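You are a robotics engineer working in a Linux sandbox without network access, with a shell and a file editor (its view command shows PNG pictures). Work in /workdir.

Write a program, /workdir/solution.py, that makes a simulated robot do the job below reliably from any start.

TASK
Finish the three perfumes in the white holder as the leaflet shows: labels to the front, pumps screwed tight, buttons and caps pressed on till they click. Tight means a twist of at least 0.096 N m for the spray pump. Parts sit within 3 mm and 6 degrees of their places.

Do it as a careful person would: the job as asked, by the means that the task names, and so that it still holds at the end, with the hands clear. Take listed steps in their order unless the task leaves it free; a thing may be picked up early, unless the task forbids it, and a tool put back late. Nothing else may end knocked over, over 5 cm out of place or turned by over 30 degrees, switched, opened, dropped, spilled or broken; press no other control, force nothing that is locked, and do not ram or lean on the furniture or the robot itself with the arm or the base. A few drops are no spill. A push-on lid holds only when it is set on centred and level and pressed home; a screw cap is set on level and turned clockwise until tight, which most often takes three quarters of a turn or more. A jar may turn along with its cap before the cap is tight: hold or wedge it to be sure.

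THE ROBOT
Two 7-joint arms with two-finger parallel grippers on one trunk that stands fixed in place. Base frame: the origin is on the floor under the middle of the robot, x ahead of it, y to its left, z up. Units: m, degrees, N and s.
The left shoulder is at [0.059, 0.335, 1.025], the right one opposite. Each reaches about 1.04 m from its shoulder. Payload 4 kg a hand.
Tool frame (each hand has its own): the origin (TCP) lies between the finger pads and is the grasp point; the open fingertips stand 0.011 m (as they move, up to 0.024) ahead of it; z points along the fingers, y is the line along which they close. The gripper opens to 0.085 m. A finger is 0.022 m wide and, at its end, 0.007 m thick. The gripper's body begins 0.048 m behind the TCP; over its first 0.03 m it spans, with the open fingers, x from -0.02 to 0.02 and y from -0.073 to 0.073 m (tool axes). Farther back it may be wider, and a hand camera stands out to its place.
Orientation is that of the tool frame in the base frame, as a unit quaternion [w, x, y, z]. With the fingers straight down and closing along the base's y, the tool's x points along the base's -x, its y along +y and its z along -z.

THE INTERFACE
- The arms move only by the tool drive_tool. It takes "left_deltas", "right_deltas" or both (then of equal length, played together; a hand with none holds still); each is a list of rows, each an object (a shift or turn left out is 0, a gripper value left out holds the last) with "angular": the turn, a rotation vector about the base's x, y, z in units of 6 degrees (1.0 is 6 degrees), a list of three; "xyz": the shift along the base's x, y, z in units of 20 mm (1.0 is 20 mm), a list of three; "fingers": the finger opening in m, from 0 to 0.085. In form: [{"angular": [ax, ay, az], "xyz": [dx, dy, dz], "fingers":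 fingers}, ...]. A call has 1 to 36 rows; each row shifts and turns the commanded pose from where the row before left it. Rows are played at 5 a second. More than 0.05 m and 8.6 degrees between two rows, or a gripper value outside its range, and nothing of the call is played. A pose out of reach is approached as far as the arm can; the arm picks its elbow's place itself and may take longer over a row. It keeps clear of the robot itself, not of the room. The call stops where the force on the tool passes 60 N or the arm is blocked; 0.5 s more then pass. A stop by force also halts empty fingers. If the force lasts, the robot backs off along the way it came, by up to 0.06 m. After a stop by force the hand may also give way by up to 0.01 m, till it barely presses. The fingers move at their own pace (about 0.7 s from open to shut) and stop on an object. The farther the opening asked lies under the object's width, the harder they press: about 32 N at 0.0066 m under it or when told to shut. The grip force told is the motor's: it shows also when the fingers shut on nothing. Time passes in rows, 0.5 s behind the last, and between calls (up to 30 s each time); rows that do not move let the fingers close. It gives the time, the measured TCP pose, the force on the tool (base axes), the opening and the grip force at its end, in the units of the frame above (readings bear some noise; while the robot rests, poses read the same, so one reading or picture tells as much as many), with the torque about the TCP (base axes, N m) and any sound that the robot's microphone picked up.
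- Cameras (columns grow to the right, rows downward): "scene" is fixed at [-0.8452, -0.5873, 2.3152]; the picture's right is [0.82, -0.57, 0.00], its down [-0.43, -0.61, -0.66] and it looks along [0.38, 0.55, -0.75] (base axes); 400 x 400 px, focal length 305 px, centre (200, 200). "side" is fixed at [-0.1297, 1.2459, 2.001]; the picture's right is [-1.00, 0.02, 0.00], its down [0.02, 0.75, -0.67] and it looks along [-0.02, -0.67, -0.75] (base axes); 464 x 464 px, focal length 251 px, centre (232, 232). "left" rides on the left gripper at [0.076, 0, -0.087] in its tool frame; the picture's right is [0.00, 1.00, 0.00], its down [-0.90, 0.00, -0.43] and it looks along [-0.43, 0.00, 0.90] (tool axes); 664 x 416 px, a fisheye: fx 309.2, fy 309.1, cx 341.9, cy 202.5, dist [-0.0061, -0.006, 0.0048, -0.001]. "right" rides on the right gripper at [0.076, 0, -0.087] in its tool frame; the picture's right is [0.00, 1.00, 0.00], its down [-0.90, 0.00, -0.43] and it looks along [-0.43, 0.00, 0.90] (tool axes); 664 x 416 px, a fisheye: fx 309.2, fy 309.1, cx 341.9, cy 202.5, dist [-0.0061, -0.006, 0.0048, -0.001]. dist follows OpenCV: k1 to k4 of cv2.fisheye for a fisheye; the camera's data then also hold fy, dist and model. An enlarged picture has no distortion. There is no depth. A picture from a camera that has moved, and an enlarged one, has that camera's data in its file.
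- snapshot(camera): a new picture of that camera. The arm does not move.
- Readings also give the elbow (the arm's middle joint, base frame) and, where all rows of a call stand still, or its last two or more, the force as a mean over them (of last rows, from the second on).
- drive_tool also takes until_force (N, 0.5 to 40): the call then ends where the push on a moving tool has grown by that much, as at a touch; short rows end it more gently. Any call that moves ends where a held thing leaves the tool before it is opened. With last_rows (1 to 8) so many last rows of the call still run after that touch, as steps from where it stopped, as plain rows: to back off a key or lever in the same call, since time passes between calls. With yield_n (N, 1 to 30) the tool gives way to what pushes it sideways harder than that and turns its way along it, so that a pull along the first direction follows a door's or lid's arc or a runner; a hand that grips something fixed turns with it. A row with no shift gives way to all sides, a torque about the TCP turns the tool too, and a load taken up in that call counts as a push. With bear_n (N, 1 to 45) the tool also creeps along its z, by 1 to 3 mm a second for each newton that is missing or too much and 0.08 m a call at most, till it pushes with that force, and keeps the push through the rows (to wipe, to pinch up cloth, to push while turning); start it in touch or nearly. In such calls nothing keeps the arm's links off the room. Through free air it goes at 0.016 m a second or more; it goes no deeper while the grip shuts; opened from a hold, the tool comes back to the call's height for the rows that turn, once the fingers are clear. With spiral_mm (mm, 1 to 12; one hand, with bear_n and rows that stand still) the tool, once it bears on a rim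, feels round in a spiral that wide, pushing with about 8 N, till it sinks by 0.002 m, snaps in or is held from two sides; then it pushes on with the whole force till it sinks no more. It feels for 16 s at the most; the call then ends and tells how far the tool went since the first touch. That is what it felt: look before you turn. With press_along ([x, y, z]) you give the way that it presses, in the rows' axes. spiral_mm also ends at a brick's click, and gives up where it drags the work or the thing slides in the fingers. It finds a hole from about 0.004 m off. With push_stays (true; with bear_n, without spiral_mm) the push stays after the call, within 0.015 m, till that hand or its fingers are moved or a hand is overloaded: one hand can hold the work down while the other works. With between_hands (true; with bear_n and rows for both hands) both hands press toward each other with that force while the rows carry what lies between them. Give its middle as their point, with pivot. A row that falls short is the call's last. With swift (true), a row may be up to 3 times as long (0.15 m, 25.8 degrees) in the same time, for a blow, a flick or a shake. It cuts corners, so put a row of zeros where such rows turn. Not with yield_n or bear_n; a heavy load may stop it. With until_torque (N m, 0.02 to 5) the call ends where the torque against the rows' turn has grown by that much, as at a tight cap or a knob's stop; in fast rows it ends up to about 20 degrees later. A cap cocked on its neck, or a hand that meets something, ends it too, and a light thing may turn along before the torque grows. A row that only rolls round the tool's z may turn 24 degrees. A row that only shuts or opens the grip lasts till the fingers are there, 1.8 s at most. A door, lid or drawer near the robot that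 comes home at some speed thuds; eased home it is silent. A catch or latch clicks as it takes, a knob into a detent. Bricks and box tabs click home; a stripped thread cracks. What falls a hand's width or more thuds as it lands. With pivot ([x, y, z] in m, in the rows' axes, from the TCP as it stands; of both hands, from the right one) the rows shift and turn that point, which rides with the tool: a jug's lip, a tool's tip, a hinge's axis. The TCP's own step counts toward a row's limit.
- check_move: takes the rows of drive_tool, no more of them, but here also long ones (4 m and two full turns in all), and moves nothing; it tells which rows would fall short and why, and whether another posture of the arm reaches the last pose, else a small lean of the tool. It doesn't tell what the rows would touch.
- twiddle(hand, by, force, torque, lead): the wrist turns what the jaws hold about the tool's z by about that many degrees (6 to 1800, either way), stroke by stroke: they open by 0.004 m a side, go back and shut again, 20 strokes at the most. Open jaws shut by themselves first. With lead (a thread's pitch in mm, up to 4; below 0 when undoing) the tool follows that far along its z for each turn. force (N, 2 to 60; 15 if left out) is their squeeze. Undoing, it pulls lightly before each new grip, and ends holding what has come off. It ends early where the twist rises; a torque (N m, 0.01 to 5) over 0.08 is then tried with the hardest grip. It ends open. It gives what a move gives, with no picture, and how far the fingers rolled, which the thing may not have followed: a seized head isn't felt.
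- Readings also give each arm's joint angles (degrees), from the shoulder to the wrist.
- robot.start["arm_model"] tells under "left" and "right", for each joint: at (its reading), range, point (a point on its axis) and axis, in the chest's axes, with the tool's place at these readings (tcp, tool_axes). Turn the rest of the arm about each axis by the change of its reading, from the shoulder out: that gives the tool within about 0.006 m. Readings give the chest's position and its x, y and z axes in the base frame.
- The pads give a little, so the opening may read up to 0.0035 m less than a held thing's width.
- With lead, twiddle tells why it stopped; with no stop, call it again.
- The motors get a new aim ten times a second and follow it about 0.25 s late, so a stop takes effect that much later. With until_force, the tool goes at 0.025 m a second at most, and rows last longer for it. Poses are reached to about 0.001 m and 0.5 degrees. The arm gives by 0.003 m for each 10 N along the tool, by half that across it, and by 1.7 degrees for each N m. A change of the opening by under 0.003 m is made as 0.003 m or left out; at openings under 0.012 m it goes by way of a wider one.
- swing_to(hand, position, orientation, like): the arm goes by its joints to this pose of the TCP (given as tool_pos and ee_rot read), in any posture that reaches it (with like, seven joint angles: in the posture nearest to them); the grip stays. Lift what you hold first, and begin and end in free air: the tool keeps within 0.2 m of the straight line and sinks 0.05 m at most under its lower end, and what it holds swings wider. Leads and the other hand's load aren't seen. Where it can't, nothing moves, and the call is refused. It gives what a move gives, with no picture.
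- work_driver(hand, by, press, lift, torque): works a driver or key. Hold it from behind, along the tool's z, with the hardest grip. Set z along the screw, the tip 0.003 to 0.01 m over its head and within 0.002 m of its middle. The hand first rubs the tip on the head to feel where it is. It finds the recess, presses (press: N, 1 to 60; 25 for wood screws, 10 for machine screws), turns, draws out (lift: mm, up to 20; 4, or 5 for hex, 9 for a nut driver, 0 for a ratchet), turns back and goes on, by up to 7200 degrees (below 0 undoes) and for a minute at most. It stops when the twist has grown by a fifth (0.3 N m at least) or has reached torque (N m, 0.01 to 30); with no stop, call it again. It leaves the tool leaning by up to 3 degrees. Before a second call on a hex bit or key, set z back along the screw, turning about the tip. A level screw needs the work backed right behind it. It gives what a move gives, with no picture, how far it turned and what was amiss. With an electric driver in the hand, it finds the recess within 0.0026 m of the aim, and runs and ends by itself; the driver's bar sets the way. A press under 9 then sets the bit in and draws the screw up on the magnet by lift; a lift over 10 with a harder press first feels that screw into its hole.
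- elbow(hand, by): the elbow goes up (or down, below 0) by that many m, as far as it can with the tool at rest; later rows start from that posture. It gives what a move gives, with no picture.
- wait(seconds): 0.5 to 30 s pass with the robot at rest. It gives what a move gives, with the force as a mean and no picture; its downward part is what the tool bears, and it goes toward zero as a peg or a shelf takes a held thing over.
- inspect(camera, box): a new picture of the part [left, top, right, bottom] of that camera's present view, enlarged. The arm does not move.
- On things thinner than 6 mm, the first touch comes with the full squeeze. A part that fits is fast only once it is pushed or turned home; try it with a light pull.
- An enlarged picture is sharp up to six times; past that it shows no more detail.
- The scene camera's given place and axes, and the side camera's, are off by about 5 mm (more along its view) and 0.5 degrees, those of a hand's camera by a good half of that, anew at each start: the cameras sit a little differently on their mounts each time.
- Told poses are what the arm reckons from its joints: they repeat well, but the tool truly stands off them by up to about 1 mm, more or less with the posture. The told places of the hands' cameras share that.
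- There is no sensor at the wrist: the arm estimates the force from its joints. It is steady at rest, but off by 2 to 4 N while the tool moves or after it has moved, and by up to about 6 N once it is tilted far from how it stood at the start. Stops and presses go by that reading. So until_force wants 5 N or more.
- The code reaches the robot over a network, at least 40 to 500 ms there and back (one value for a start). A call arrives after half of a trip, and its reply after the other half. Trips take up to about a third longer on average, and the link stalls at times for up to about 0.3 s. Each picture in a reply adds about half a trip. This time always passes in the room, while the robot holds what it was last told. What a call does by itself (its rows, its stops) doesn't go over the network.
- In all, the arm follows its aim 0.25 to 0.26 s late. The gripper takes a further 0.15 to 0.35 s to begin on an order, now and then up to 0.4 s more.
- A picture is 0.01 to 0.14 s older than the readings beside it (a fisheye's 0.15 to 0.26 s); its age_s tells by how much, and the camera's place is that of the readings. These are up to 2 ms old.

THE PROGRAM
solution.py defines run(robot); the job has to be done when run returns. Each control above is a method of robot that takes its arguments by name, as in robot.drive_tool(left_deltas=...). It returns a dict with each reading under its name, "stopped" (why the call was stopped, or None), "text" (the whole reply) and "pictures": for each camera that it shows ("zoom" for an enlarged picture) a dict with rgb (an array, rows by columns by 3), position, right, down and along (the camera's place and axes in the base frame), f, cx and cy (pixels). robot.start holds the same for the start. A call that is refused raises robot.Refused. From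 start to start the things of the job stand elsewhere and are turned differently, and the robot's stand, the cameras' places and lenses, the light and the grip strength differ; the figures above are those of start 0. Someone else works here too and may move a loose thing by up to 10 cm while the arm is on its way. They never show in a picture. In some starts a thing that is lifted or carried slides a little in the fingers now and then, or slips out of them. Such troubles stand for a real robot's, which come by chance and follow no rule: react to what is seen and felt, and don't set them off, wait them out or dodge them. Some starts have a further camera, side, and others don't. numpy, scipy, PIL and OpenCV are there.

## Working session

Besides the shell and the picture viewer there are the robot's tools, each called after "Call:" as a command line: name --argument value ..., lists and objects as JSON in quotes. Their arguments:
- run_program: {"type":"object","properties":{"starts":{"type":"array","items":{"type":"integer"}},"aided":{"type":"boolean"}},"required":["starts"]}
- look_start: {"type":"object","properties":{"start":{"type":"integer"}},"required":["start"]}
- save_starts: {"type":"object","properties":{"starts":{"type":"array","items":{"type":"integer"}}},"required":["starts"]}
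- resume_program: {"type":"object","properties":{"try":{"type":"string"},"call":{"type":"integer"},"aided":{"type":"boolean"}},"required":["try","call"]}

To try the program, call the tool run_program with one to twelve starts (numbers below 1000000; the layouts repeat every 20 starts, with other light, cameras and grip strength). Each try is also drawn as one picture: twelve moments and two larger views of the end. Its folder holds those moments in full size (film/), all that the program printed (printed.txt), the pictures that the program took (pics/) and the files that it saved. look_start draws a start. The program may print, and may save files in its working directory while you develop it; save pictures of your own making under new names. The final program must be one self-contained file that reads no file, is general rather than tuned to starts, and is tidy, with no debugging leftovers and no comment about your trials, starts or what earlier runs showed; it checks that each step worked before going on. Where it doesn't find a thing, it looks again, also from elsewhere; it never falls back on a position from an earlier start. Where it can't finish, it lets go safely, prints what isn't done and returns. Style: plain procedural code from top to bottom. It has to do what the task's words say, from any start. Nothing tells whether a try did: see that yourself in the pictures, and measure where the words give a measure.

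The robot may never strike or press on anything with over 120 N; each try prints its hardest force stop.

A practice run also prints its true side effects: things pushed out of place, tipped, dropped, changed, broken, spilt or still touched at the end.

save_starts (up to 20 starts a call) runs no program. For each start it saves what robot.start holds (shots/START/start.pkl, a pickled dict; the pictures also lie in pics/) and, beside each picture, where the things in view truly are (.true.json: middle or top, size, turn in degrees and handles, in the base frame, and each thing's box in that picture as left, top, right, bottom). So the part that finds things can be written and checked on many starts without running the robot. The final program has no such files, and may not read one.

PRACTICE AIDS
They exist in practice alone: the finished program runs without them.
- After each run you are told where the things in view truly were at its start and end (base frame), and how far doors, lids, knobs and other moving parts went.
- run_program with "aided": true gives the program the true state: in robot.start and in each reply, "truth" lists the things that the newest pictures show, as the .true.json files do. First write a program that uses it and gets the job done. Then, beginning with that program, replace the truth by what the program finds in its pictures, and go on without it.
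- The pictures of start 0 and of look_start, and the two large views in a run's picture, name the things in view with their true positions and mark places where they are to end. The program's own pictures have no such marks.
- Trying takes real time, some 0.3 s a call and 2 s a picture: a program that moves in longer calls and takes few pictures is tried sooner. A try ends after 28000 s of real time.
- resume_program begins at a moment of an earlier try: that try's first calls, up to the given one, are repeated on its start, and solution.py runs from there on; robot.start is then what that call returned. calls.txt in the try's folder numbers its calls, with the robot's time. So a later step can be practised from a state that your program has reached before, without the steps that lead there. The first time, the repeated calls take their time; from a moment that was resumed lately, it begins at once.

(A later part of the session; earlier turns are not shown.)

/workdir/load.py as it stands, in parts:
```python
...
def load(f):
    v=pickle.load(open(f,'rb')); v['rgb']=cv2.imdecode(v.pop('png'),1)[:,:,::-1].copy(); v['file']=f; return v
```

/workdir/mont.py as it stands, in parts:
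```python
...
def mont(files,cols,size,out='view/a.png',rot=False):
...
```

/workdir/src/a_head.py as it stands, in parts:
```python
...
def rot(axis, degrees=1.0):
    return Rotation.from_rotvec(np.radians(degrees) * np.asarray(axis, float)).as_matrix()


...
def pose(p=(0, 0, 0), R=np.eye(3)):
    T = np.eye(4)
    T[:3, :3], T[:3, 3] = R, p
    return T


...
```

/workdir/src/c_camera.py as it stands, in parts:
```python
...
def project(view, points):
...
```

```bash
cd /workdir && ls -la && ls src runs && cat src/a_head.py src/b_motion.py src/c_camera.py
```

```text
total 80
drwxr-xr-x  8 agent agent  4096 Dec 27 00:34 .
drwxr-xr-x 22 root  root   4096 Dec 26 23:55 ..
-rw-r--r--  1 agent agent   829 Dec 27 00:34 cal.pkl
-rw-r--r--  1 agent agent  2669 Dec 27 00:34 cal.py
-rw-r--r--  1 agent agent   167 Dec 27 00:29 dev.py
-rw-r--r--  1 agent agent  2041 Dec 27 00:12 devlib.py
-rw-r--r--  1 agent agent   159 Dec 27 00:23 load.py
-rw-r--r--  1 agent agent   467 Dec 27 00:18 m2.py
-rw-r--r--  1 agent agent  1446 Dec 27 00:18 meas.py
-rw-r--r--  1 agent agent   884 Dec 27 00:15 mont.py
drwxr-xr-x  2 agent agent  4096 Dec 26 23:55 pics
drwxr-xr-x 21 agent agent  4096 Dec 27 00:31 runs
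drwxr-xr-x 22 agent agent  4096 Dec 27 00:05 shots
-rw-r--r--  1 agent agent 12089 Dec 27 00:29 solution.py
drwxr-xr-x  2 agent agent  4096 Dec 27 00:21 src
drwxr-xr-x  3 agent agent  4096 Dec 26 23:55 start0
drwxr-xr-x  2 agent agent  4096 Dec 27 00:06 view
-rw-r--r--  1 agent agent  1143 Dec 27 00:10 vis0.py
runs:
002_start0
003_start0
003_start1
003_start2
003_start5
004_start11
005_start0
006_start1
007_start4
007_start6
007_start7
008_start0
008_start10
008_start13
008_start16
008_start2
008_start5
008_start8
008_start9

src:
a_head.py
b_motion.py
c_camera.py
dbg.py
x_collect.py
import itertools

import cv2
import numpy as np
from scipy.ndimage import map_coordinates
from scipy.optimize import least_squares
from scipy.spatial.transform import Rotation

HANDS = ('left', 'right')
X, Y, Z = np.eye(3)
TABLE = 0.74
TRANSIT = 0.95
WRIST = 0.3095
S = {}


class Trouble(Exception):
    """A step did not go as planned."""


# ---------------------------------------------------------------- geometry

def unit(v):
    return v / np.maximum(np.linalg.norm(v, axis=-1, keepdims=True), 1e-12)


def wrap(angle):
    return (angle + 180) % 360 - 180


def rot(axis, degrees=1.0):
    return Rotation.from_rotvec(np.radians(degrees) * np.asarray(axis, float)).as_matrix()


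def rotvec(R):
    return np.degrees(Rotation.from_matrix(R).as_rotvec())


def pose(p=(0, 0, 0), R=np.eye(3)):
    T = np.eye(4)
    T[:3, :3], T[:3, 3] = R, p
    return T


def moved(T, shift):
    return pose(T[:3, 3] + shift, T[:3, :3])


def at_height(T, z):
    return moved(T, (z - T[2, 3]) * Z)


def place(T, points):
    return np.asarray(points) @ T[:3, :3].T + T[:3, 3]


def hand_turn(heading, tilt=0.0, lean=0.0):
    """Tool axes: the camera's side faces `heading`, the fingers tilt toward that side and lean across it."""
    return rot(Z, heading) @ rot((lean, -tilt, 0)) @ np.diag([1.0, -1.0, -1.0])


def hand_angles(R):
    x, y, z, w = Rotation.from_matrix(R @ np.diag([1.0, -1.0, -1.0])).as_quat()
    heading = wrap(2 * np.degrees(np.arctan2(z, w)))
    lean, tilt, _ = rotvec(rot(Z, -heading) @ R @ np.diag([1.0, -1.0, -1.0]))
    return np.array([heading, -tilt, lean])


# ------------------------------------------------------------------ motion

def tool(hand):
    w, x, y, z = S['now'][hand + '_ee_rot']
    return pose(S['now'][hand + '_tool_pos'], Rotation.from_quat([x, y, z, w]).as_matrix())


def width(hand):
    return S['now'][hand + '_width']


def force(hand):
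    return np.array(S['now'][hand + '_contact_force'])


def note(hand, reply, aim=None):
    """Keep a reply's readings, and the pose from which the hand's next rows start."""
    S['now'], S['still'] = reply, False
    there = aim is not None and not reply['stopped'] and np.linalg.norm(aim[:3, 3] - tool(hand)[:3, 3]) < 0.003
    S['aim'][hand] = aim if there else tool(hand)
    return reply


def rows_through(start, path, step=np.inf, turn=np.inf):
    rows = []
    for T in path:
        shift, spin = T[:3, 3] - start[:3, 3], rotvec(T[:3, :3] @ start[:3, :3].T)
        n = int(max(1, np.ceil(np.linalg.norm(shift) / step), np.ceil(np.linalg.norm(spin) / turn)))
        rows += [({'xyz': list(shift / n / 0.02), 'angular': list(spin / n / 6)},
                  pose(start[:3, 3] + shift * k / n, rot(spin * k / n) @ start[:3, :3])) for k in range(1, n + 1)]
        start = T
    return rows


def drive(hand, path, step=0.04, fingers=None, **options):
    rows = rows_through(S['aim'][hand], path, step, 8.0)
    for first in range(0, len(rows), 36):
        part = rows[first:first + 36]
        deltas = [row if fingers is None else dict(row, fingers=float(fingers)) for row, _ in part]
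        reply = note(hand, S['robot'].drive_tool(**{hand + '_deltas': deltas}, **options), part[-1][1])
        if reply['stopped']:
            break
    return reply


def grip(hand, opening):
    reply = S['robot'].drive_tool(**{hand + '_deltas': [{'fingers': float(opening)}]})
    return note(hand, reply, S['aim'][hand])


def rest(hand):
    """Let the arm come to a standstill before a picture or a fine reading."""
    if not S['still']:
        note(hand, S['robot'].wait(seconds=0.7), S['aim'][hand])
        S['still'] = True


def settle(hand, goal, within=0.0004):
    """Take out the small error that the arm leaves at the end of a move."""
    for _ in range(3):
        rest(hand)
        miss = goal[:3, 3] - tool(hand)[:3, 3]
        if np.linalg.norm(miss) < within:
            break
        drive(hand, [moved(S['aim'][hand], miss * 0.8)])


def stretch(hand, T):
    return np.linalg.norm(T[:3, 3] - WRIST * T[:3, 2] - S['shoulder'][hand])


def in_reach(hand, T):
    return 0.29 < stretch(hand, T) < 0.727


def bearing(hand, p):
    dx, dy = (np.asarray(p) - S['shoulder'][hand])[:2]
    return np.degrees(np.arctan2(dy, dx))


def feasible(hand, path):
    rows = [row for row, _ in rows_through(S['aim'][hand], path)]
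    try:
        return 'fall short' not in S['robot'].check_move(**{hand + '_deltas': rows})['text']
    except S['robot'].Refused:
        return False


def sweep(a, b):
    """Poses between two (x, y, z, heading, tilt, lean) vectors."""
    n = int(max(1, np.ceil(np.abs(b[3:] - a[3:]).max() / 45)))
    return [pose(v[:3], hand_turn(*v[3:])) for v in np.linspace(a, b, n + 1)[1:]]


def routes(hand, start, goal, level=False):
    """Ways through free air; with `level`, what the hand holds only turns about the vertical."""
    a, b = (np.r_[T[:3, 3], hand_angles(T[:3, :3])] for T in (start, goal))
    middle = (a[:3] + b[:3]) / 2
    outward = (middle - S['shoulder'][hand]) * [1, 1, 0]
    middle -= unit(outward) * (np.linalg.norm(outward) - np.clip(np.linalg.norm(outward), 0.48, 0.56))
    middle[2] = max(middle[2], TRANSIT)
    twists = [wrap(v[3] - bearing(hand, v[:3])) + bearing(hand, v[:3]) for v in (a, b)]
    turn = twists[1] - twists[0]
    for turn in [turn, turn - 360 * np.sign(turn)][:1 + (abs(turn) > 20)]:
        b[3] = a[3] + turn
        tilts = a[4:] if level else np.zeros(2)
        first, second = np.r_[middle, a[3], tilts], np.r_[middle, b[3], tilts]
        ways = [sweep(a, b), sweep(a, first) + sweep(first, second) + sweep(second, b)]
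        for way in ways[::1 if abs(turn) < 100 else -1]:
            if all(0.26 < stretch(hand, T) < 0.731 for T in way):
                yield way


def travel(hand, goal, then=(), level=False, fingers=None):
    """Go through free air to `goal`, in a posture from which the poses `then` can be reached."""
    for way in routes(hand, S['aim'][hand], goal, level):
        if feasible(hand, way + list(then)):
            if drive(hand, way, fingers=fingers)['stopped']:
                raise Trouble('a move was stopped: %s' % S['now']['stopped'])
            return True
    return False


# ----------------------------------------------------------------- cameras

def camera_pose(picture):
    return pose(picture['position'], np.column_stack([picture[k] for k in ('right', 'down', 'along')]))


def corrected(hand, picture):
    """A picture with its camera's pose put right by the hand's calibration."""
    return dict(picture, T=camera_pose(picture) @ S['fix'][hand])


def project(view, points):
    x, y, z = np.moveaxis((np.asarray(points) - view['T'][:3, 3]) @ view['T'][:3, :3], -1, 0)
    if view.get('model') == 'fisheye':
        r = np.maximum(np.hypot(x, y), 1e-9)
        angle = np.arctan2(r, z)
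        scale = angle * (1 + sum(k * angle ** (2 * n + 2) for n, k in enumerate(view['dist']))) / r
    else:
        scale = 1 / np.maximum(z, 1e-3)
    return np.stack([view['f'] * x * scale + view['cx'], view.get('fy', view['f']) * y * scale + view['cy']], -1) - 0.5


def cast(view, pixels, z):
    """Where the rays through pixels of an enlarged picture meet the height z."""
    flat = (np.asarray(pixels, float) + 0.5 - [view['cx'], view['cy']]) / view['f']
    rays = np.concatenate([flat, np.ones_like(flat[..., :1])], -1) @ view['T'][:3, :3].T
    return view['T'][:3, 3] + rays * (z - view['T'][2, 3]) / np.minimum(rays[..., 2:], -1e-3)


def zoom(hand, centre, size):
    """An enlarged picture of about `size` metres round a point."""
    rest(hand)
    lens = S['robot'].start['pictures'][hand]
    view = dict(lens, T=tool(hand) @ S['mount'][hand] @ S['fix'][hand])
    half = lens['f'] * np.arctan(size / 2 / np.linalg.norm(centre - view['T'][:3, 3]))
    limits = np.array(lens['rgb'].shape[1::-1])
    middle = np.clip(project(view, centre), 10, limits - 10)
    box = np.r_[np.maximum(middle - half, 0), np.minimum(middle + half, limits)]
    reply = S['robot'].inspect(camera=hand, box=[int(round(v)) for v in box])
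    return dict(corrected(hand, reply['pictures']['zoom']), hand=hand, tool=tool(hand), width=width(hand))


def begin(robot):
    S.clear()
    S.update(robot=robot, now=robot.start, still=True, aim={}, shoulder={}, mount={}, fix={})
    for hand in HANDS:
        S['aim'][hand] = tool(hand)
        S['shoulder'][hand] = np.add(robot.start['arm_model'][hand]['point'][1], robot.start['chest position'])
        S['mount'][hand] = np.linalg.inv(tool(hand)) @ camera_pose(robot.start['pictures'][hand])
        S['fix'][hand] = np.eye(4)
```

```bash
cd /workdir && cat src/dbg.py src/x_collect.py dev.py load.py mont.py cal.py
```

```text
import pickle, time
LOG = open('log.txt', 'w')
def log(*a):
    print(*[np.round(x, 4).tolist() if isinstance(x, np.ndarray) else (round(x, 4) if isinstance(x, float) else x) for x in a], file=LOG, flush=True)
_zoom = zoom
CNT = [0]
def zoom(hand, centre, size):
    v = _zoom(hand, centre, size)
    CNT[0] += 1
    w = {k: x for k, x in v.items() if k != 'rgb'}
    w['png'] = cv2.imencode('.jpg', v['rgb'][:, :, ::-1], [1, 97, cv2.IMWRITE_JPEG_SAMPLING_FACTOR, cv2.IMWRITE_JPEG_SAMPLING_FACTOR_444])[1]
    w['centre'] = centre; w['truth'] = S['now'].get('truth'); w['tag'] = S.get('tag')
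    pickle.dump(w, open('v%03d.pkl' % CNT[0], 'wb'))
    log('  zoom', CNT[0], hand, S.get('tag'))
    return v
_note = note
def note(hand, reply, aim=None):
    r = _note(hand, reply, aim)
    extra = {k: v for k, v in reply.items() if not k.startswith(('left_', 'right_', 'chest', 'left joints', 'right joints')) and k not in ('t', 'text', 'pictures', 'truth', 'stopped')}
    log('   ', hand[0], reply['t'], tool(hand)[:3, 3], np.round(hand_angles(tool(hand)[:3, :3]), 1), 'err', None if aim is None else np.round(1000 * (tool(hand) - aim)[:3, 3], 1), 'q', np.round(reply[hand + '_joint angles']).astype(int), 'F', force(hand), 'w', width(hand), reply['stopped'] or '', extra or '')
    return r
_feasible = feasible
def feasible(hand, path):
    rows = [row for row, _ in rows_through(S['aim'][hand], path)]
    try:
        t = S['robot'].check_move(**{hand + '_deltas': rows})['text']
    except S['robot'].Refused as e:
        log('    refused', e); return False
    if 'fall short' in t: log('    check', len(rows), t[:150])
    return 'fall short' not in t
def run(robot):
    begin(robot)
    hy = {0.4375: 0.03, 0.5245: -0.02, 0.4512: -0.02, 0.4517: 0.03, 0.375: -0.02, 0.5176: 0.03, 0.5112: 0.03}.get(robot.start['left_tool_pos'][0])
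    H = np.array([0.67, hy or 0, 0.762])
    def look_from(hand, psi, beta, dist, off):
        R = hand_turn(psi, beta)
        m = S['mount'][hand]
        ray = R @ m[:3, :3] @ rot(X, off) @ Z
        T = pose(H - ray * dist - R @ m[:3, 3], R)
        for _ in range(30):
            if stretch(hand, T) < 0.70: break
            T = moved(T, -0.01 * unit((T[:3, 3] - S['shoulder'][hand]) * [1, 1, 0]))
        if travel(hand, T):
            S['tag'] = 'holder'
            zoom(hand, H, 0.30)
    drive('right', [at_height(moved(tool('right'), -0.15 * Y), 1.05)])
    for hand, ys in (('left', (0.54, 0.30, 0.06)), ('right', (-0.18, -0.42))):
        if hand == 'left' and 0:
            travel('right', pose((0.5, -0.45, 1.05), hand_turn(180, 0)))
        for psi, beta, dist, off in ((180, 0, 0.33, 5), (180, -25, 0.3, 10), (90, 0, 0.3, 10), (-90, 0, 0.3, 10), (0, 20, 0.30, 10), (0, 60, 0.3, 10), (-40, 50, 0.35, 15), (40, 50, 0.35, 15)):
            if hy is not None: look_from(hand, psi, beta, dist * (1.3 if beta in (-25, 20) else 0.8 if beta >= 50 else 1), off)
        for y in ys:
            T = pose((0.60, y, 1.09), hand_turn(0, 17))
            ok = travel(hand, T)
            S['tag'] = 'tile'
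            zoom(hand, np.array([0.69, y, TABLE]), 0.44)
        travel(hand, pose((0.62, 0.40 if hand == 'left' else -0.2, 1.0), hand_turn(0, 45)))
        S['tag'] = 'finger'
        zoom(hand, place(tool(hand), [0, 0, 0.005]), 0.12)
        for s in (-1, 1):
            zoom(hand, place(tool(hand), [0, s * 0.045, 0.002]), 0.04)
        travel(hand, pose((0.5, 0.45 if hand == 'left' else -0.45, 1.05), hand_turn(0, 0)))
import sys,glob,os
for f in sorted(glob.glob('/workdir/src/[a-m]_*.py')): exec(compile(open(f).read(),f,'exec'),globals())
from load import load
from mont import mont
import pickle,cv2,glob,numpy as np
def load(f):
    v=pickle.load(open(f,'rb')); v['rgb']=cv2.imdecode(v.pop('png'),1)[:,:,::-1].copy(); v['file']=f; return v
import sys,cv2,numpy as np
def mont(files,cols,size,out='view/a.png',rot=False):
    ims=[]
    for f in files:
        im=cv2.imread(f) if isinstance(f,str) else f
        if im is None: im=np.zeros((size,size,3),np.uint8)
        if rot: im=cv2.rotate(im,cv2.ROTATE_180)
        s=size/max(im.shape[:2]); im=cv2.resize(im,None,fx=s,fy=s,interpolation=cv2.INTER_AREA if s<1 else cv2.INTER_CUBIC).copy()
        if isinstance(f,str): cv2.putText(im,f.split('/')[-1][:-4],(4,14),0,0.45,(0,0,255),1)
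        ims.append(im)
    h=max(i.shape[0] for i in ims)
    ims=[cv2.copyMakeBorder(i,0,h-i.shape[0],0,max(0,size-i.shape[1]),0)[:,:size] for i in ims]
    while len(ims)%cols: ims.append(np.zeros_like(ims[0]))
    cv2.imwrite(out,np.vstack([np.hstack(ims[i:i+cols]) for i in range(0,len(ims),cols)]))
if __name__=='__main__':
    mont(sys.argv[3:],int(sys.argv[1]),int(sys.argv[2]))
from dev import *
import pickle
def dots(v,H):
    out={}
    lab=cv2.cvtColor(v['rgb'],cv2.COLOR_RGB2LAB).astype(float)
    for k in (-1,0,1):
        P=H+[-0.019,0.08*k,0]
        u=project(v,P); s=v['f']/np.linalg.norm(P-v['T'][:3,3])
        # rectify on top plane
        g=np.arange(-0.02,0.02,0.0002); A,B=np.meshgrid(g,g,indexing='ij')
        pts=P+np.stack([A,B,0*A],-1); uv=project(v,pts)
        if uv.min()<0 or uv.max()>663: continue
        im=cv2.remap(lab.astype(np.float32),*uv.astype(np.float32).transpose(2,0,1),cv2.INTER_LINEAR)
        ref=np.median(im[im[...,0]>np.percentile(im[...,0],70)],0)
        col=np.median(im[85:115,85:115].reshape(-1,3),0); d=col-ref
        if np.linalg.norm(d[1:])<12: continue
        t=((im-ref)@d)/(d@d); perp=np.linalg.norm((im-ref-t[...,None]*d)[...,1:],axis=-1)
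        m=((t>0.5)&(perp<0.45*np.linalg.norm(d[1:]))).astype(np.uint8)
        m=cv2.morphologyEx(m,cv2.MORPH_OPEN,np.ones((5,5),np.uint8))
        n,l,st,c=cv2.connectedComponentsWithStats(m)
        best=[i for i in range(1,n) if 3200<st[i,4]<4400 and abs(st[i,2]-st[i,3])<5 and l[100,100]==i]
        if not best: continue
        i=best[0]; Q=P+[g[0]+c[i][1]*0.0002,g[0]+c[i][0]*0.0002,0]
        out[k]=(project(v,Q),Q,np.sqrt(st[i,4]/np.pi)*0.2)
    return out
res={}
for s,hy in ((9,0.03),(10,-0.02),(16,0.03)):
    vs=[load(f) for f in sorted(glob.glob(f'runs/008_start{s}/v*.pkl'))]
    for hand in HANDS:
        obs=[]
        for v in vs:
            if v['hand']==hand and v['tag'] in ('holder','tile'):
                for k,(u,Q,r) in dots(v,np.array([0.678,hy,0.764])).items(): obs.append((v,k,u,Q,r))
        def resid(x):
            F=pose(x[:3],rot(x[3:6])); o=[]
            for v,k,u,_,_ in obs:
                P=x[6:9]+k*0.08*rot(Z,x[9])@Y
                w=dict(v,T=v['T']@F); o.append((project(w,P)-u)*np.linalg.norm(P-v['T'][:3,3])/v['f']*1000)
            return np.ravel(o)
        r=least_squares(resid,[0,0,0,0,0,0,0.653,hy,0.762,0],x_scale=[1e-3]*3+[.1]*3+[1e-3]*3+[.1],loss='soft_l1',f_scale=0.5)
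        print(s,hand,len(obs),np.round(r.x[:3]*1000,2),np.round(r.x[3:6],2),np.round(r.x[6:],4),'rms',np.round(np.sqrt(np.mean(r.fun**2)),2),'r',np.round(np.mean([o[4] for o in obs]),2))
        res[s,hand]=r.x
        if s==9 and hand=="right":
            f=r.fun.reshape(-1,2); last=None
            for (v,k,u,Q,rr),e in zip(obs,f):
                if v is not last: print('\n  ',v['file'][-8:],np.round(hand_angles(v['tool'][:3,:3])),np.round((np.linalg.inv(v['tool'])@v['T'])[:3,3]*1000,1),end=' '); last=v
                print(k,np.round(e,2),end=' ')
            print()
pickle.dump(res,open('cal.pkl','wb'))
```

```bash
cd /workdir && cat meas.py m2.py; ls runs/008_start9 runs/004_start11 | head -120; python3 - <<'E'
import json
d=json.load(open('shots/0/pics/000_scene.true.json')) if __import__('os').path.exists('shots/0/pics/000_scene.true.json') else None
print(json.dumps(d)[:3000])
E
ls shots/0 shots/0/pics
```

```text
import numpy as np, cv2, pickle, sys
from devlib import project
from mont import mont
def rect(pk,c,u,v,half,res=0.0001):
    z=pickle.load(open(pk,'rb'))
    a=np.arange(-half[0],half[0],res); b=np.arange(half[1],-half[1],-res)
    A,B=np.meshgrid(a,b); P=np.array(c)+A[...,None]*u+B[...,None]*v
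    uv=project(z,P).astype(np.float32)
    im=cv2.remap(z['rgb'][:,:,::-1].copy(),uv[...,0]-0.5,uv[...,1]-0.5,cv2.INTER_CUBIC)
    for k in range(-200,201,5 if res<0.0002 else 10):
        x=int(round((k*0.001+half[0])/res)); y=int(round((half[1]-k*0.001)/res))
        cv2.line(im,(x,0),(x,8 if k%10 else 14),(0,0,255),1); cv2.line(im,(0,y),(8 if k%10 else 14,y),(0,0,255),1)
        if k%(10 if res<0.0002 else 20)==0: cv2.putText(im,str(k),(x-6,26),0,0.35,(0,0,255),1); cv2.putText(im,str(k),(16,y+4),0,0.35,(0,0,255),1)
    return im
def facing(pk,c,axis):
    z=pickle.load(open(pk,'rb')); d=np.array(c)-z['position']; u=np.cross(d,axis); return u/np.linalg.norm(u)
d='runs/004_start11/'
Z=np.array([0,0,1.])
ims=[]
c=[0.658,-0.081,0.80]; ims.append(rect(d+'pump2.pkl',c,facing(d+'pump2.pkl',c,Z),Z,(0.03,0.045)))
c=[0.581-0.0,0.095,0.78]; ims.append(rect(d+'bottle2.pkl',c,facing(d+'bottle2.pkl',c,Z),Z,(0.03,0.045)))
a=np.radians(-85); u=np.array([np.cos(a),np.sin(a),0]); n=np.array([np.sin(a),-np.cos(a),0])
c=np.array([0.52,0.249,0.78])+0.015*n; ims.append(rect(d+'bottle.pkl',c,u,Z,(0.03,0.045)))
cv2.imwrite('view/a.png',np.hstack(ims))
from meas import *
d='runs/005_start0/'
X=np.array([-1.,0,0])
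a=rect(d+'g1.pkl',[0.55,-0.1,0.95],X,Z,(0.13,0.2),0.0004)
b=rect(d+'g2.pkl',[0.55,-0.1,0.95],X,Z,(0.13,0.2),0.0004)
ims=[a[:620],b[:620]]
r2=[rect(d+f'w{w}.pkl',[0.55,-0.089,0.95],X,Z,(0.08,0.06),0.0003) for w in (85,30,0)]
top=np.hstack(ims); bot=np.hstack(r2)
top=cv2.copyMakeBorder(top,0,0,0,bot.shape[1]-top.shape[1],0)
cv2.imwrite('view/a.png',(255*(np.vstack([top,bot])/255)**0.6).astype(np.uint8))
runs/004_start11:
bottle.pkl
bottle.png
bottle2.pkl
bottle2.png
bottle3.pkl
bottle3.png
but1.pkl
but1.png
but2.pkl
but2.png
but3.pkl
but3.png
but4.pkl
but4.png
calls.txt
cap.pkl
cap.png
cap2.pkl
cap2.png
film
film.png
holder.pkl
holder.png
neck.pkl
neck.png
pics
printed.txt
pump.pkl
pump.png
pump2.pkl
pump2.png
pump3.pkl
pump3.png
solution.py

runs/008_start9:
calls.txt
film
film.png
log.txt
pics
printed.txt
solution.py
v001.pkl
v002.pkl
v003.pkl
v004.pkl
v005.pkl
v006.pkl
v007.pkl
v008.pkl
v009.pkl
v010.pkl
v011.pkl
v012.pkl
v013.pkl
v014.pkl
v015.pkl
v016.pkl
v017.pkl
v018.pkl
v019.pkl
v020.pkl
v021.pkl
v022.pkl
v023.pkl
v024.pkl
v025.pkl
v026.pkl
v027.pkl
{"time_s": 0.0, "things": [{"name": "square bottle", "centre": [0.78, 0.209, 0.78], "size": [0.046, 0.03, 0.08], "yaw": -178.0, "tilt": 0, "foot_top_z": [0.74, 0.82], "box": [322, 173, 330, 184]}, {"name": "square bottle", "centre": [0.613, 0.537, 0.78], "size": [0.046, 0.03, 0.08], "yaw": -172.0, "tilt": 0, "foot_top_z": [0.74, 0.82]}, {"name": "square bottle", "centre": [0.611, 0.6, 0.78], "size": [0.046, 0.03, 0.08], "yaw": 16.0, "tilt": 0, "foot_top_z": [0.74, 0.82], "box": [267, 153, 274, 162]}, {"name": "spray pump", "centre": [0.539, -0.154, 0.787], "size": [0.03, 0.03, 0.082], "yaw": -94.0, "tilt": 0, "foot_top_z": [0.746, 0.828]}, {"name": "spray button", "centre": [0.545, 0.279, 0.748], "size": [0.013, 0.013,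 0.016], "yaw": -57.0, "tilt": 0, "foot_top_z": [0.74, 0.756]}, {"name": "tall overcap", "centre": [0.668, -0.116, 0.756], "size": [0.032, 0.032, 0.046], "yaw": 134.0, "tilt": 90, "foot_top_z": [0.74, 0.772], "box": [348, 213, 357, 219]}, {"name": "spray pump", "centre": [0.579, 0.067, 0.757], "size": [0.03, 0.03, 0.082], "yaw": -81.0, "tilt": 104, "foot_top_z": [0.73, 0.785]}, {"name": "spray button", "centre": [0.569, 0.167, 0.748], "size": [0.013, 0.013, 0.016], "yaw": -61.0, "tilt": 0, "foot_top_z": [0.74, 0.756]}, {"name": "tall overcap", "centre": [0.683, 0.026, 0.756], "size": [0.032, 0.032, 0.046], "yaw": 174.0, "tilt": 90, "foot_top_z": [0.74, 0.772], "box": [332, 199, 341, 205]}, {"name": "spray pump", "centre": [0.543, -0.096, 0.787], "size": [0.03, 0.03, 0.082], "yaw": -94.0, "tilt": 0, "foot_top_z": [0.746, 0.828]}, {"name": "spray button", "centre": [0.616, 0.24, 0.746], "size": [0.013, 0.013, 0.016], "yaw": 130.0, "tilt": 90, "foot_top_z": [0.74, 0.753]}, {"name": "tall overcap", "centre": [0.745, -0.093, 0.756], "size": [0.032, 0.032, 0.046], "yaw": -113.0, "tilt": 90, "foot_top_z": [0.74, 0.772], "box": [353, 206, 361, 213]}, {"name": "pump rest", "centre": [0.543, -0.096, 0.77], "size": [0.17, 0.05, 0.06], "yaw": -94.0, "tilt": 0, "foot_top_z": [0.74, 0.8], "box": [324, 208, 353, 235]}]}
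shots/0:
pics
start.pkl

shots/0/pics:
000_left.json
000_left.png
000_left.true.json
000_right.json
000_right.png
000_right.true.json
000_scene.json
000_scene.png
000_scene.true.json
000_side.json
000_side.png
000_side.true.json
```

```bash
cd /workdir && python3 - <<'E'
from dev import *
vs=[load(f) for f in sorted(glob.glob('runs/008_start9/v*.pkl'))]
print([(i+1,v['hand'],v['tag']) for i,v in enumerate(vs)])
mont([v['rgb'][:,:,::-1] for v in vs if v['tag']=='tile']+[vs[0]['rgb'][:,:,::-1]],3,600)
E
```

```text
[(1, 'left', 'holder'), (2, 'left', 'holder'), (3, 'left', 'holder'), (4, 'left', 'holder'), (5, 'left', 'holder'), (6, 'left', 'holder'), (7, 'left', 'holder'), (8, 'left', 'holder'), (9, 'left', 'tile'), (10, 'left', 'tile'), (11, 'left', 'tile'), (12, 'left', 'finger'), (13, 'left', 'finger'), (14, 'left', 'finger'), (15, 'right', 'holder'), (16, 'right', 'holder'), (17, 'right', 'holder'), (18, 'right', 'holder'), (19, 'right', 'holder'), (20, 'right', 'holder'), (21, 'right', 'holder'), (22, 'right', 'holder'), (23, 'right', 'tile'), (24, 'right', 'tile'), (25, 'right', 'finger'), (26, 'right', 'finger'), (27, 'right', 'finger')]
```

View /workdir/view/a.png

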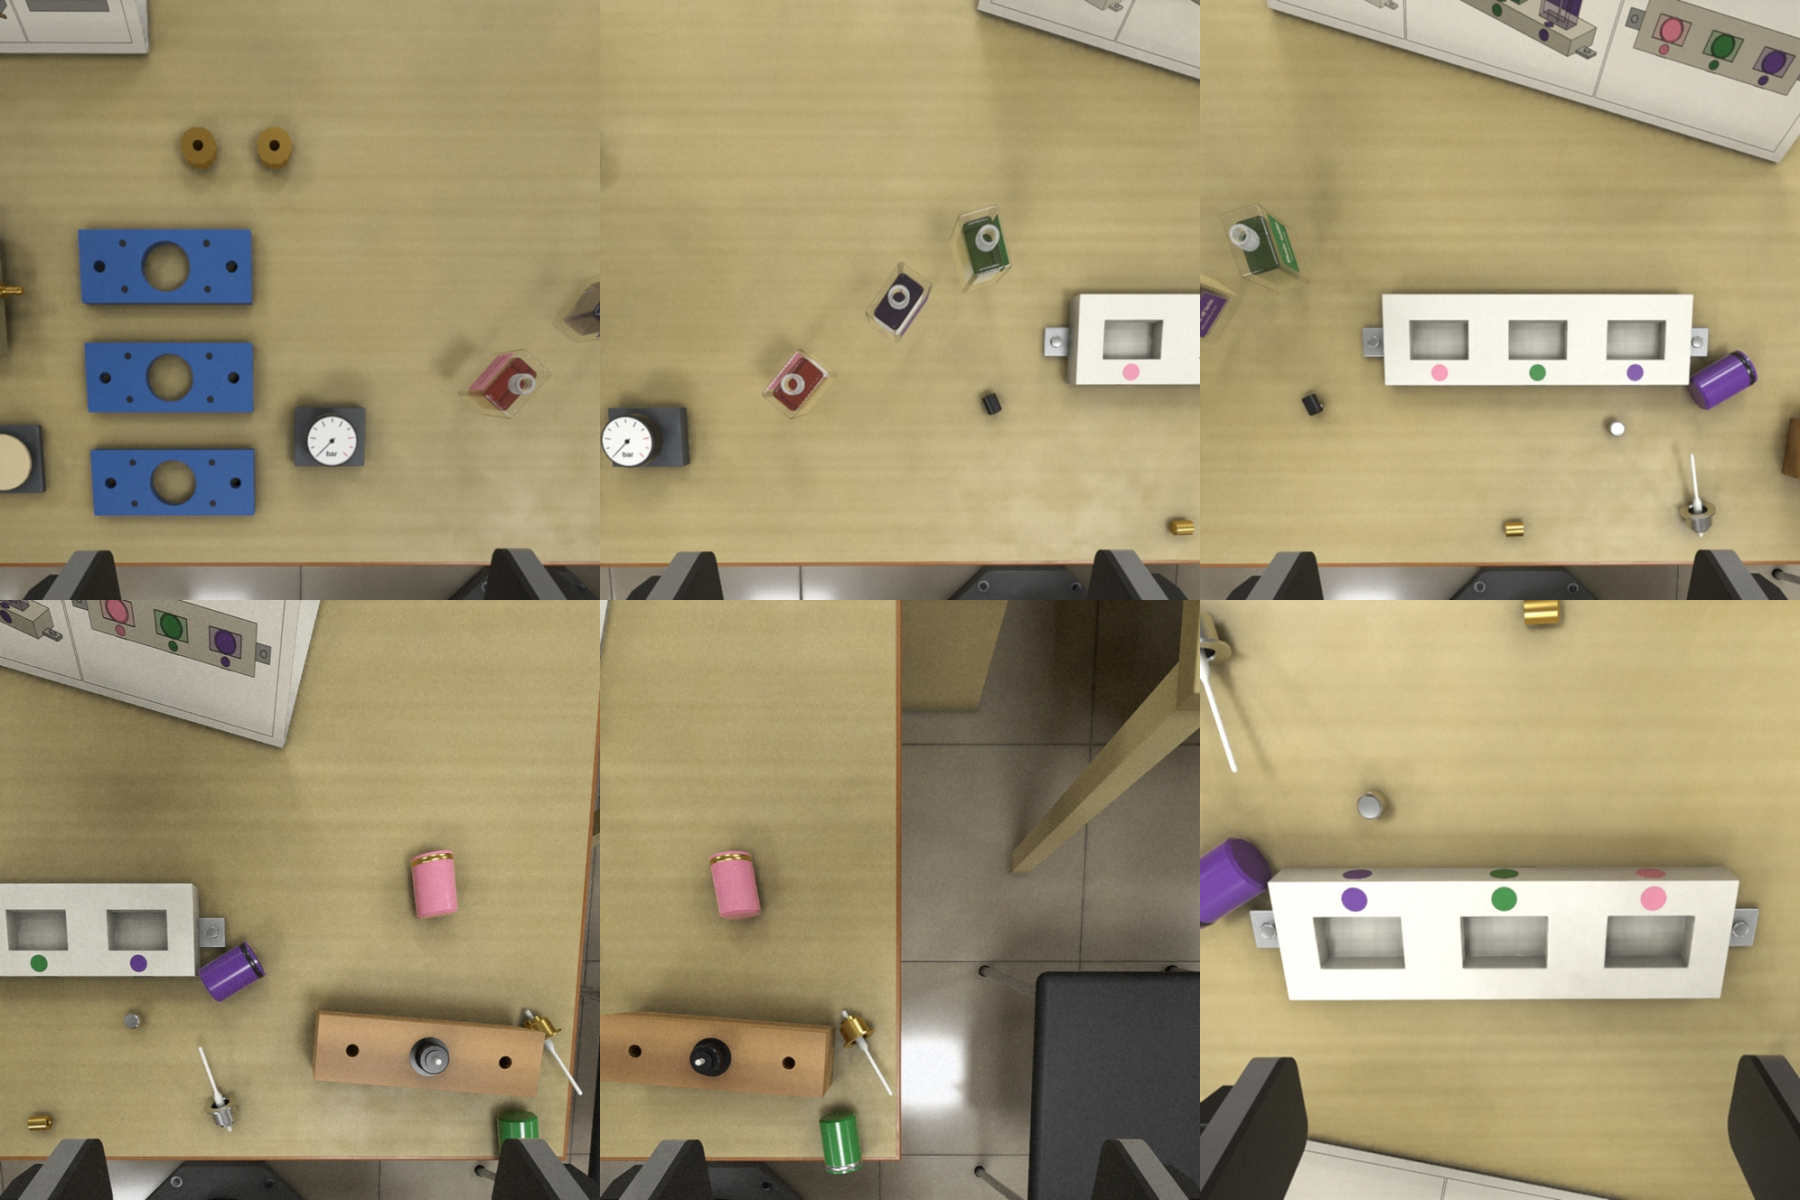

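```bash
cd /workdir && cat > rect.py <<'E'
from dev import *
import pickle
CAL=pickle.load(open('/workdir/cal.pkl','rb'))
def calv(v,s):
    x=CAL[s,v['hand']]; return dict(v,T=v['T']@pose(x[:3],rot(x[3:6])))
def rect(v,c,u,w,half,res=0.0001,gamma=1,tick=None):
    a=np.arange(-half[0],half[0],res); b=np.arange(half[1],-half[1],-res)
    A,B=np.meshgrid(a,b); P=np.array(c)+A[...,None]*u+B[...,None]*w
    uv=project(v,P).astype(np.float32)
    im=cv2.remap(v['rgb'][:,:,::-1].copy(),uv[...,0],uv[...,1],cv2.INTER_CUBIC)
    im=(255*(im/255)**gamma).astype(np.uint8)
    t=tick or (5 if res<0.0002 else 10)
    for k in range(-300,301,t):
        x=int(round((k*0.001+half[0])/res)); y=int(round((half[1]-k*0.001)/res))
        cv2.line(im,(x,0),(x,8 if k%(2*t) else 14),(0,0,255),1); cv2.line(im,(0,y),(8 if k%(2*t) else 14,y),(0,0,255),1)
        if k%(2*t)==0: cv2.putText(im,str(k),(x-6,26),0,0.35,(0,0,255),1); cv2.putText(im,str(k),(16,y+4),0,0.35,(0,0,255),1)
    return im
E
python3 - <<'E'
from rect import *
for k in CAL: print(k,np.round(CAL[k][6:],4))
vs=[calv(load(f),9) for f in sorted(glob.glob('runs/008_start9/v*.pkl'))]
ims=[]
for i in (0,4,5,14):
    v=vs[i]; d=CAL[9,v['hand']][6:9]
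    ims.append(rect(v,[d[0]+0.025,d[1],0.765],-Y,X,(0.15,0.05),0.0002))
cv2.imwrite('view/a.png',np.vstack(ims))
# profiles
v=vs[0]; d=CAL[9,'left'][6:9]
for v in (vs[0],vs[4],vs[2],vs[14]):
    d=CAL[9,v['hand']][6:9]
    g=v['rgb'].astype(float).mean(2)
    def prof(P): 
        uv=project(v,P); return map_coordinates(g,[uv[:,1],uv[:,0]],order=1)
    from scipy.signal import find_peaks
    t=np.arange(-0.02,0.07,0.00005); p=np.mean([prof(np.array([d[0],d[1]+o,0.765])+t[:,None]*X) for o in (0.012,0.015,-0.012,-0.015)],0); gr=np.abs(np.gradient(cv2.GaussianBlur(p[None],(0,0),4)[0])); pk=find_peaks(gr,height=0.6)[0]; print('x',np.round(t[pk]*1000,1))
    t=np.arange(-0.14,0.14,0.00005); p=np.mean([prof(np.array([d[0]+o,d[1],0.765])+t[:,None]*Y) for o in (0.02,0.025,0.03)],0); gr=np.abs(np.gradient(cv2.GaussianBlur(p[None],(0,0),4)[0])); pk=find_peaks(gr,height=1.0)[0]; print('y',np.round(t[pk]*1000,1))
E
```

```text
(9, 'left') [0.6588 0.0298 0.7652 0.0066]
(9, 'right') [ 0.6604  0.0307  0.7641 -0.2176]
(10, 'left') [ 0.6594 -0.0208  0.7651 -0.0566]
(10, 'right') [ 0.6578 -0.02    0.7649 -0.029 ]
(16, 'left') [0.6587 0.0297 0.7653 0.0046]
(16, 'right') [ 0.6596  0.0293  0.7645 -0.0667]
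x [-17.4 -10.2   9.7  33.7  41.5  61.5]
y [-136.8 -124.3 -103.4  -93.6  -55.8  -23.6  -22.   -18.9   24.1   56.4
  103.9  124.9  126.1  127.2  138.1]
x [-10.   10.3  14.2  15.4  38.9  41.9  62. ]
y [-139.3 -130.6 -126.6 -124.7 -103.8  -96.3  -56.1  -23.9  -22.5   23.9
   56.2  103.8  124.8  126.9  139.4]
x [-10.3   9.9  13.   13.8  37.9  41.5  61.5]
y [-131.  -124.9 -103.7  -56.   -23.9  -14.1   23.8   56.    58.2  103.6
  124.9  129.9  138. ]
x [-19.4 -10.9   9.1  32.   40.9  60.7]
y [-138.8 -124.8 -104.   -56.5  -24.1   20.9   23.3   55.3  102.9  123.6
  125.3  135. ]
```

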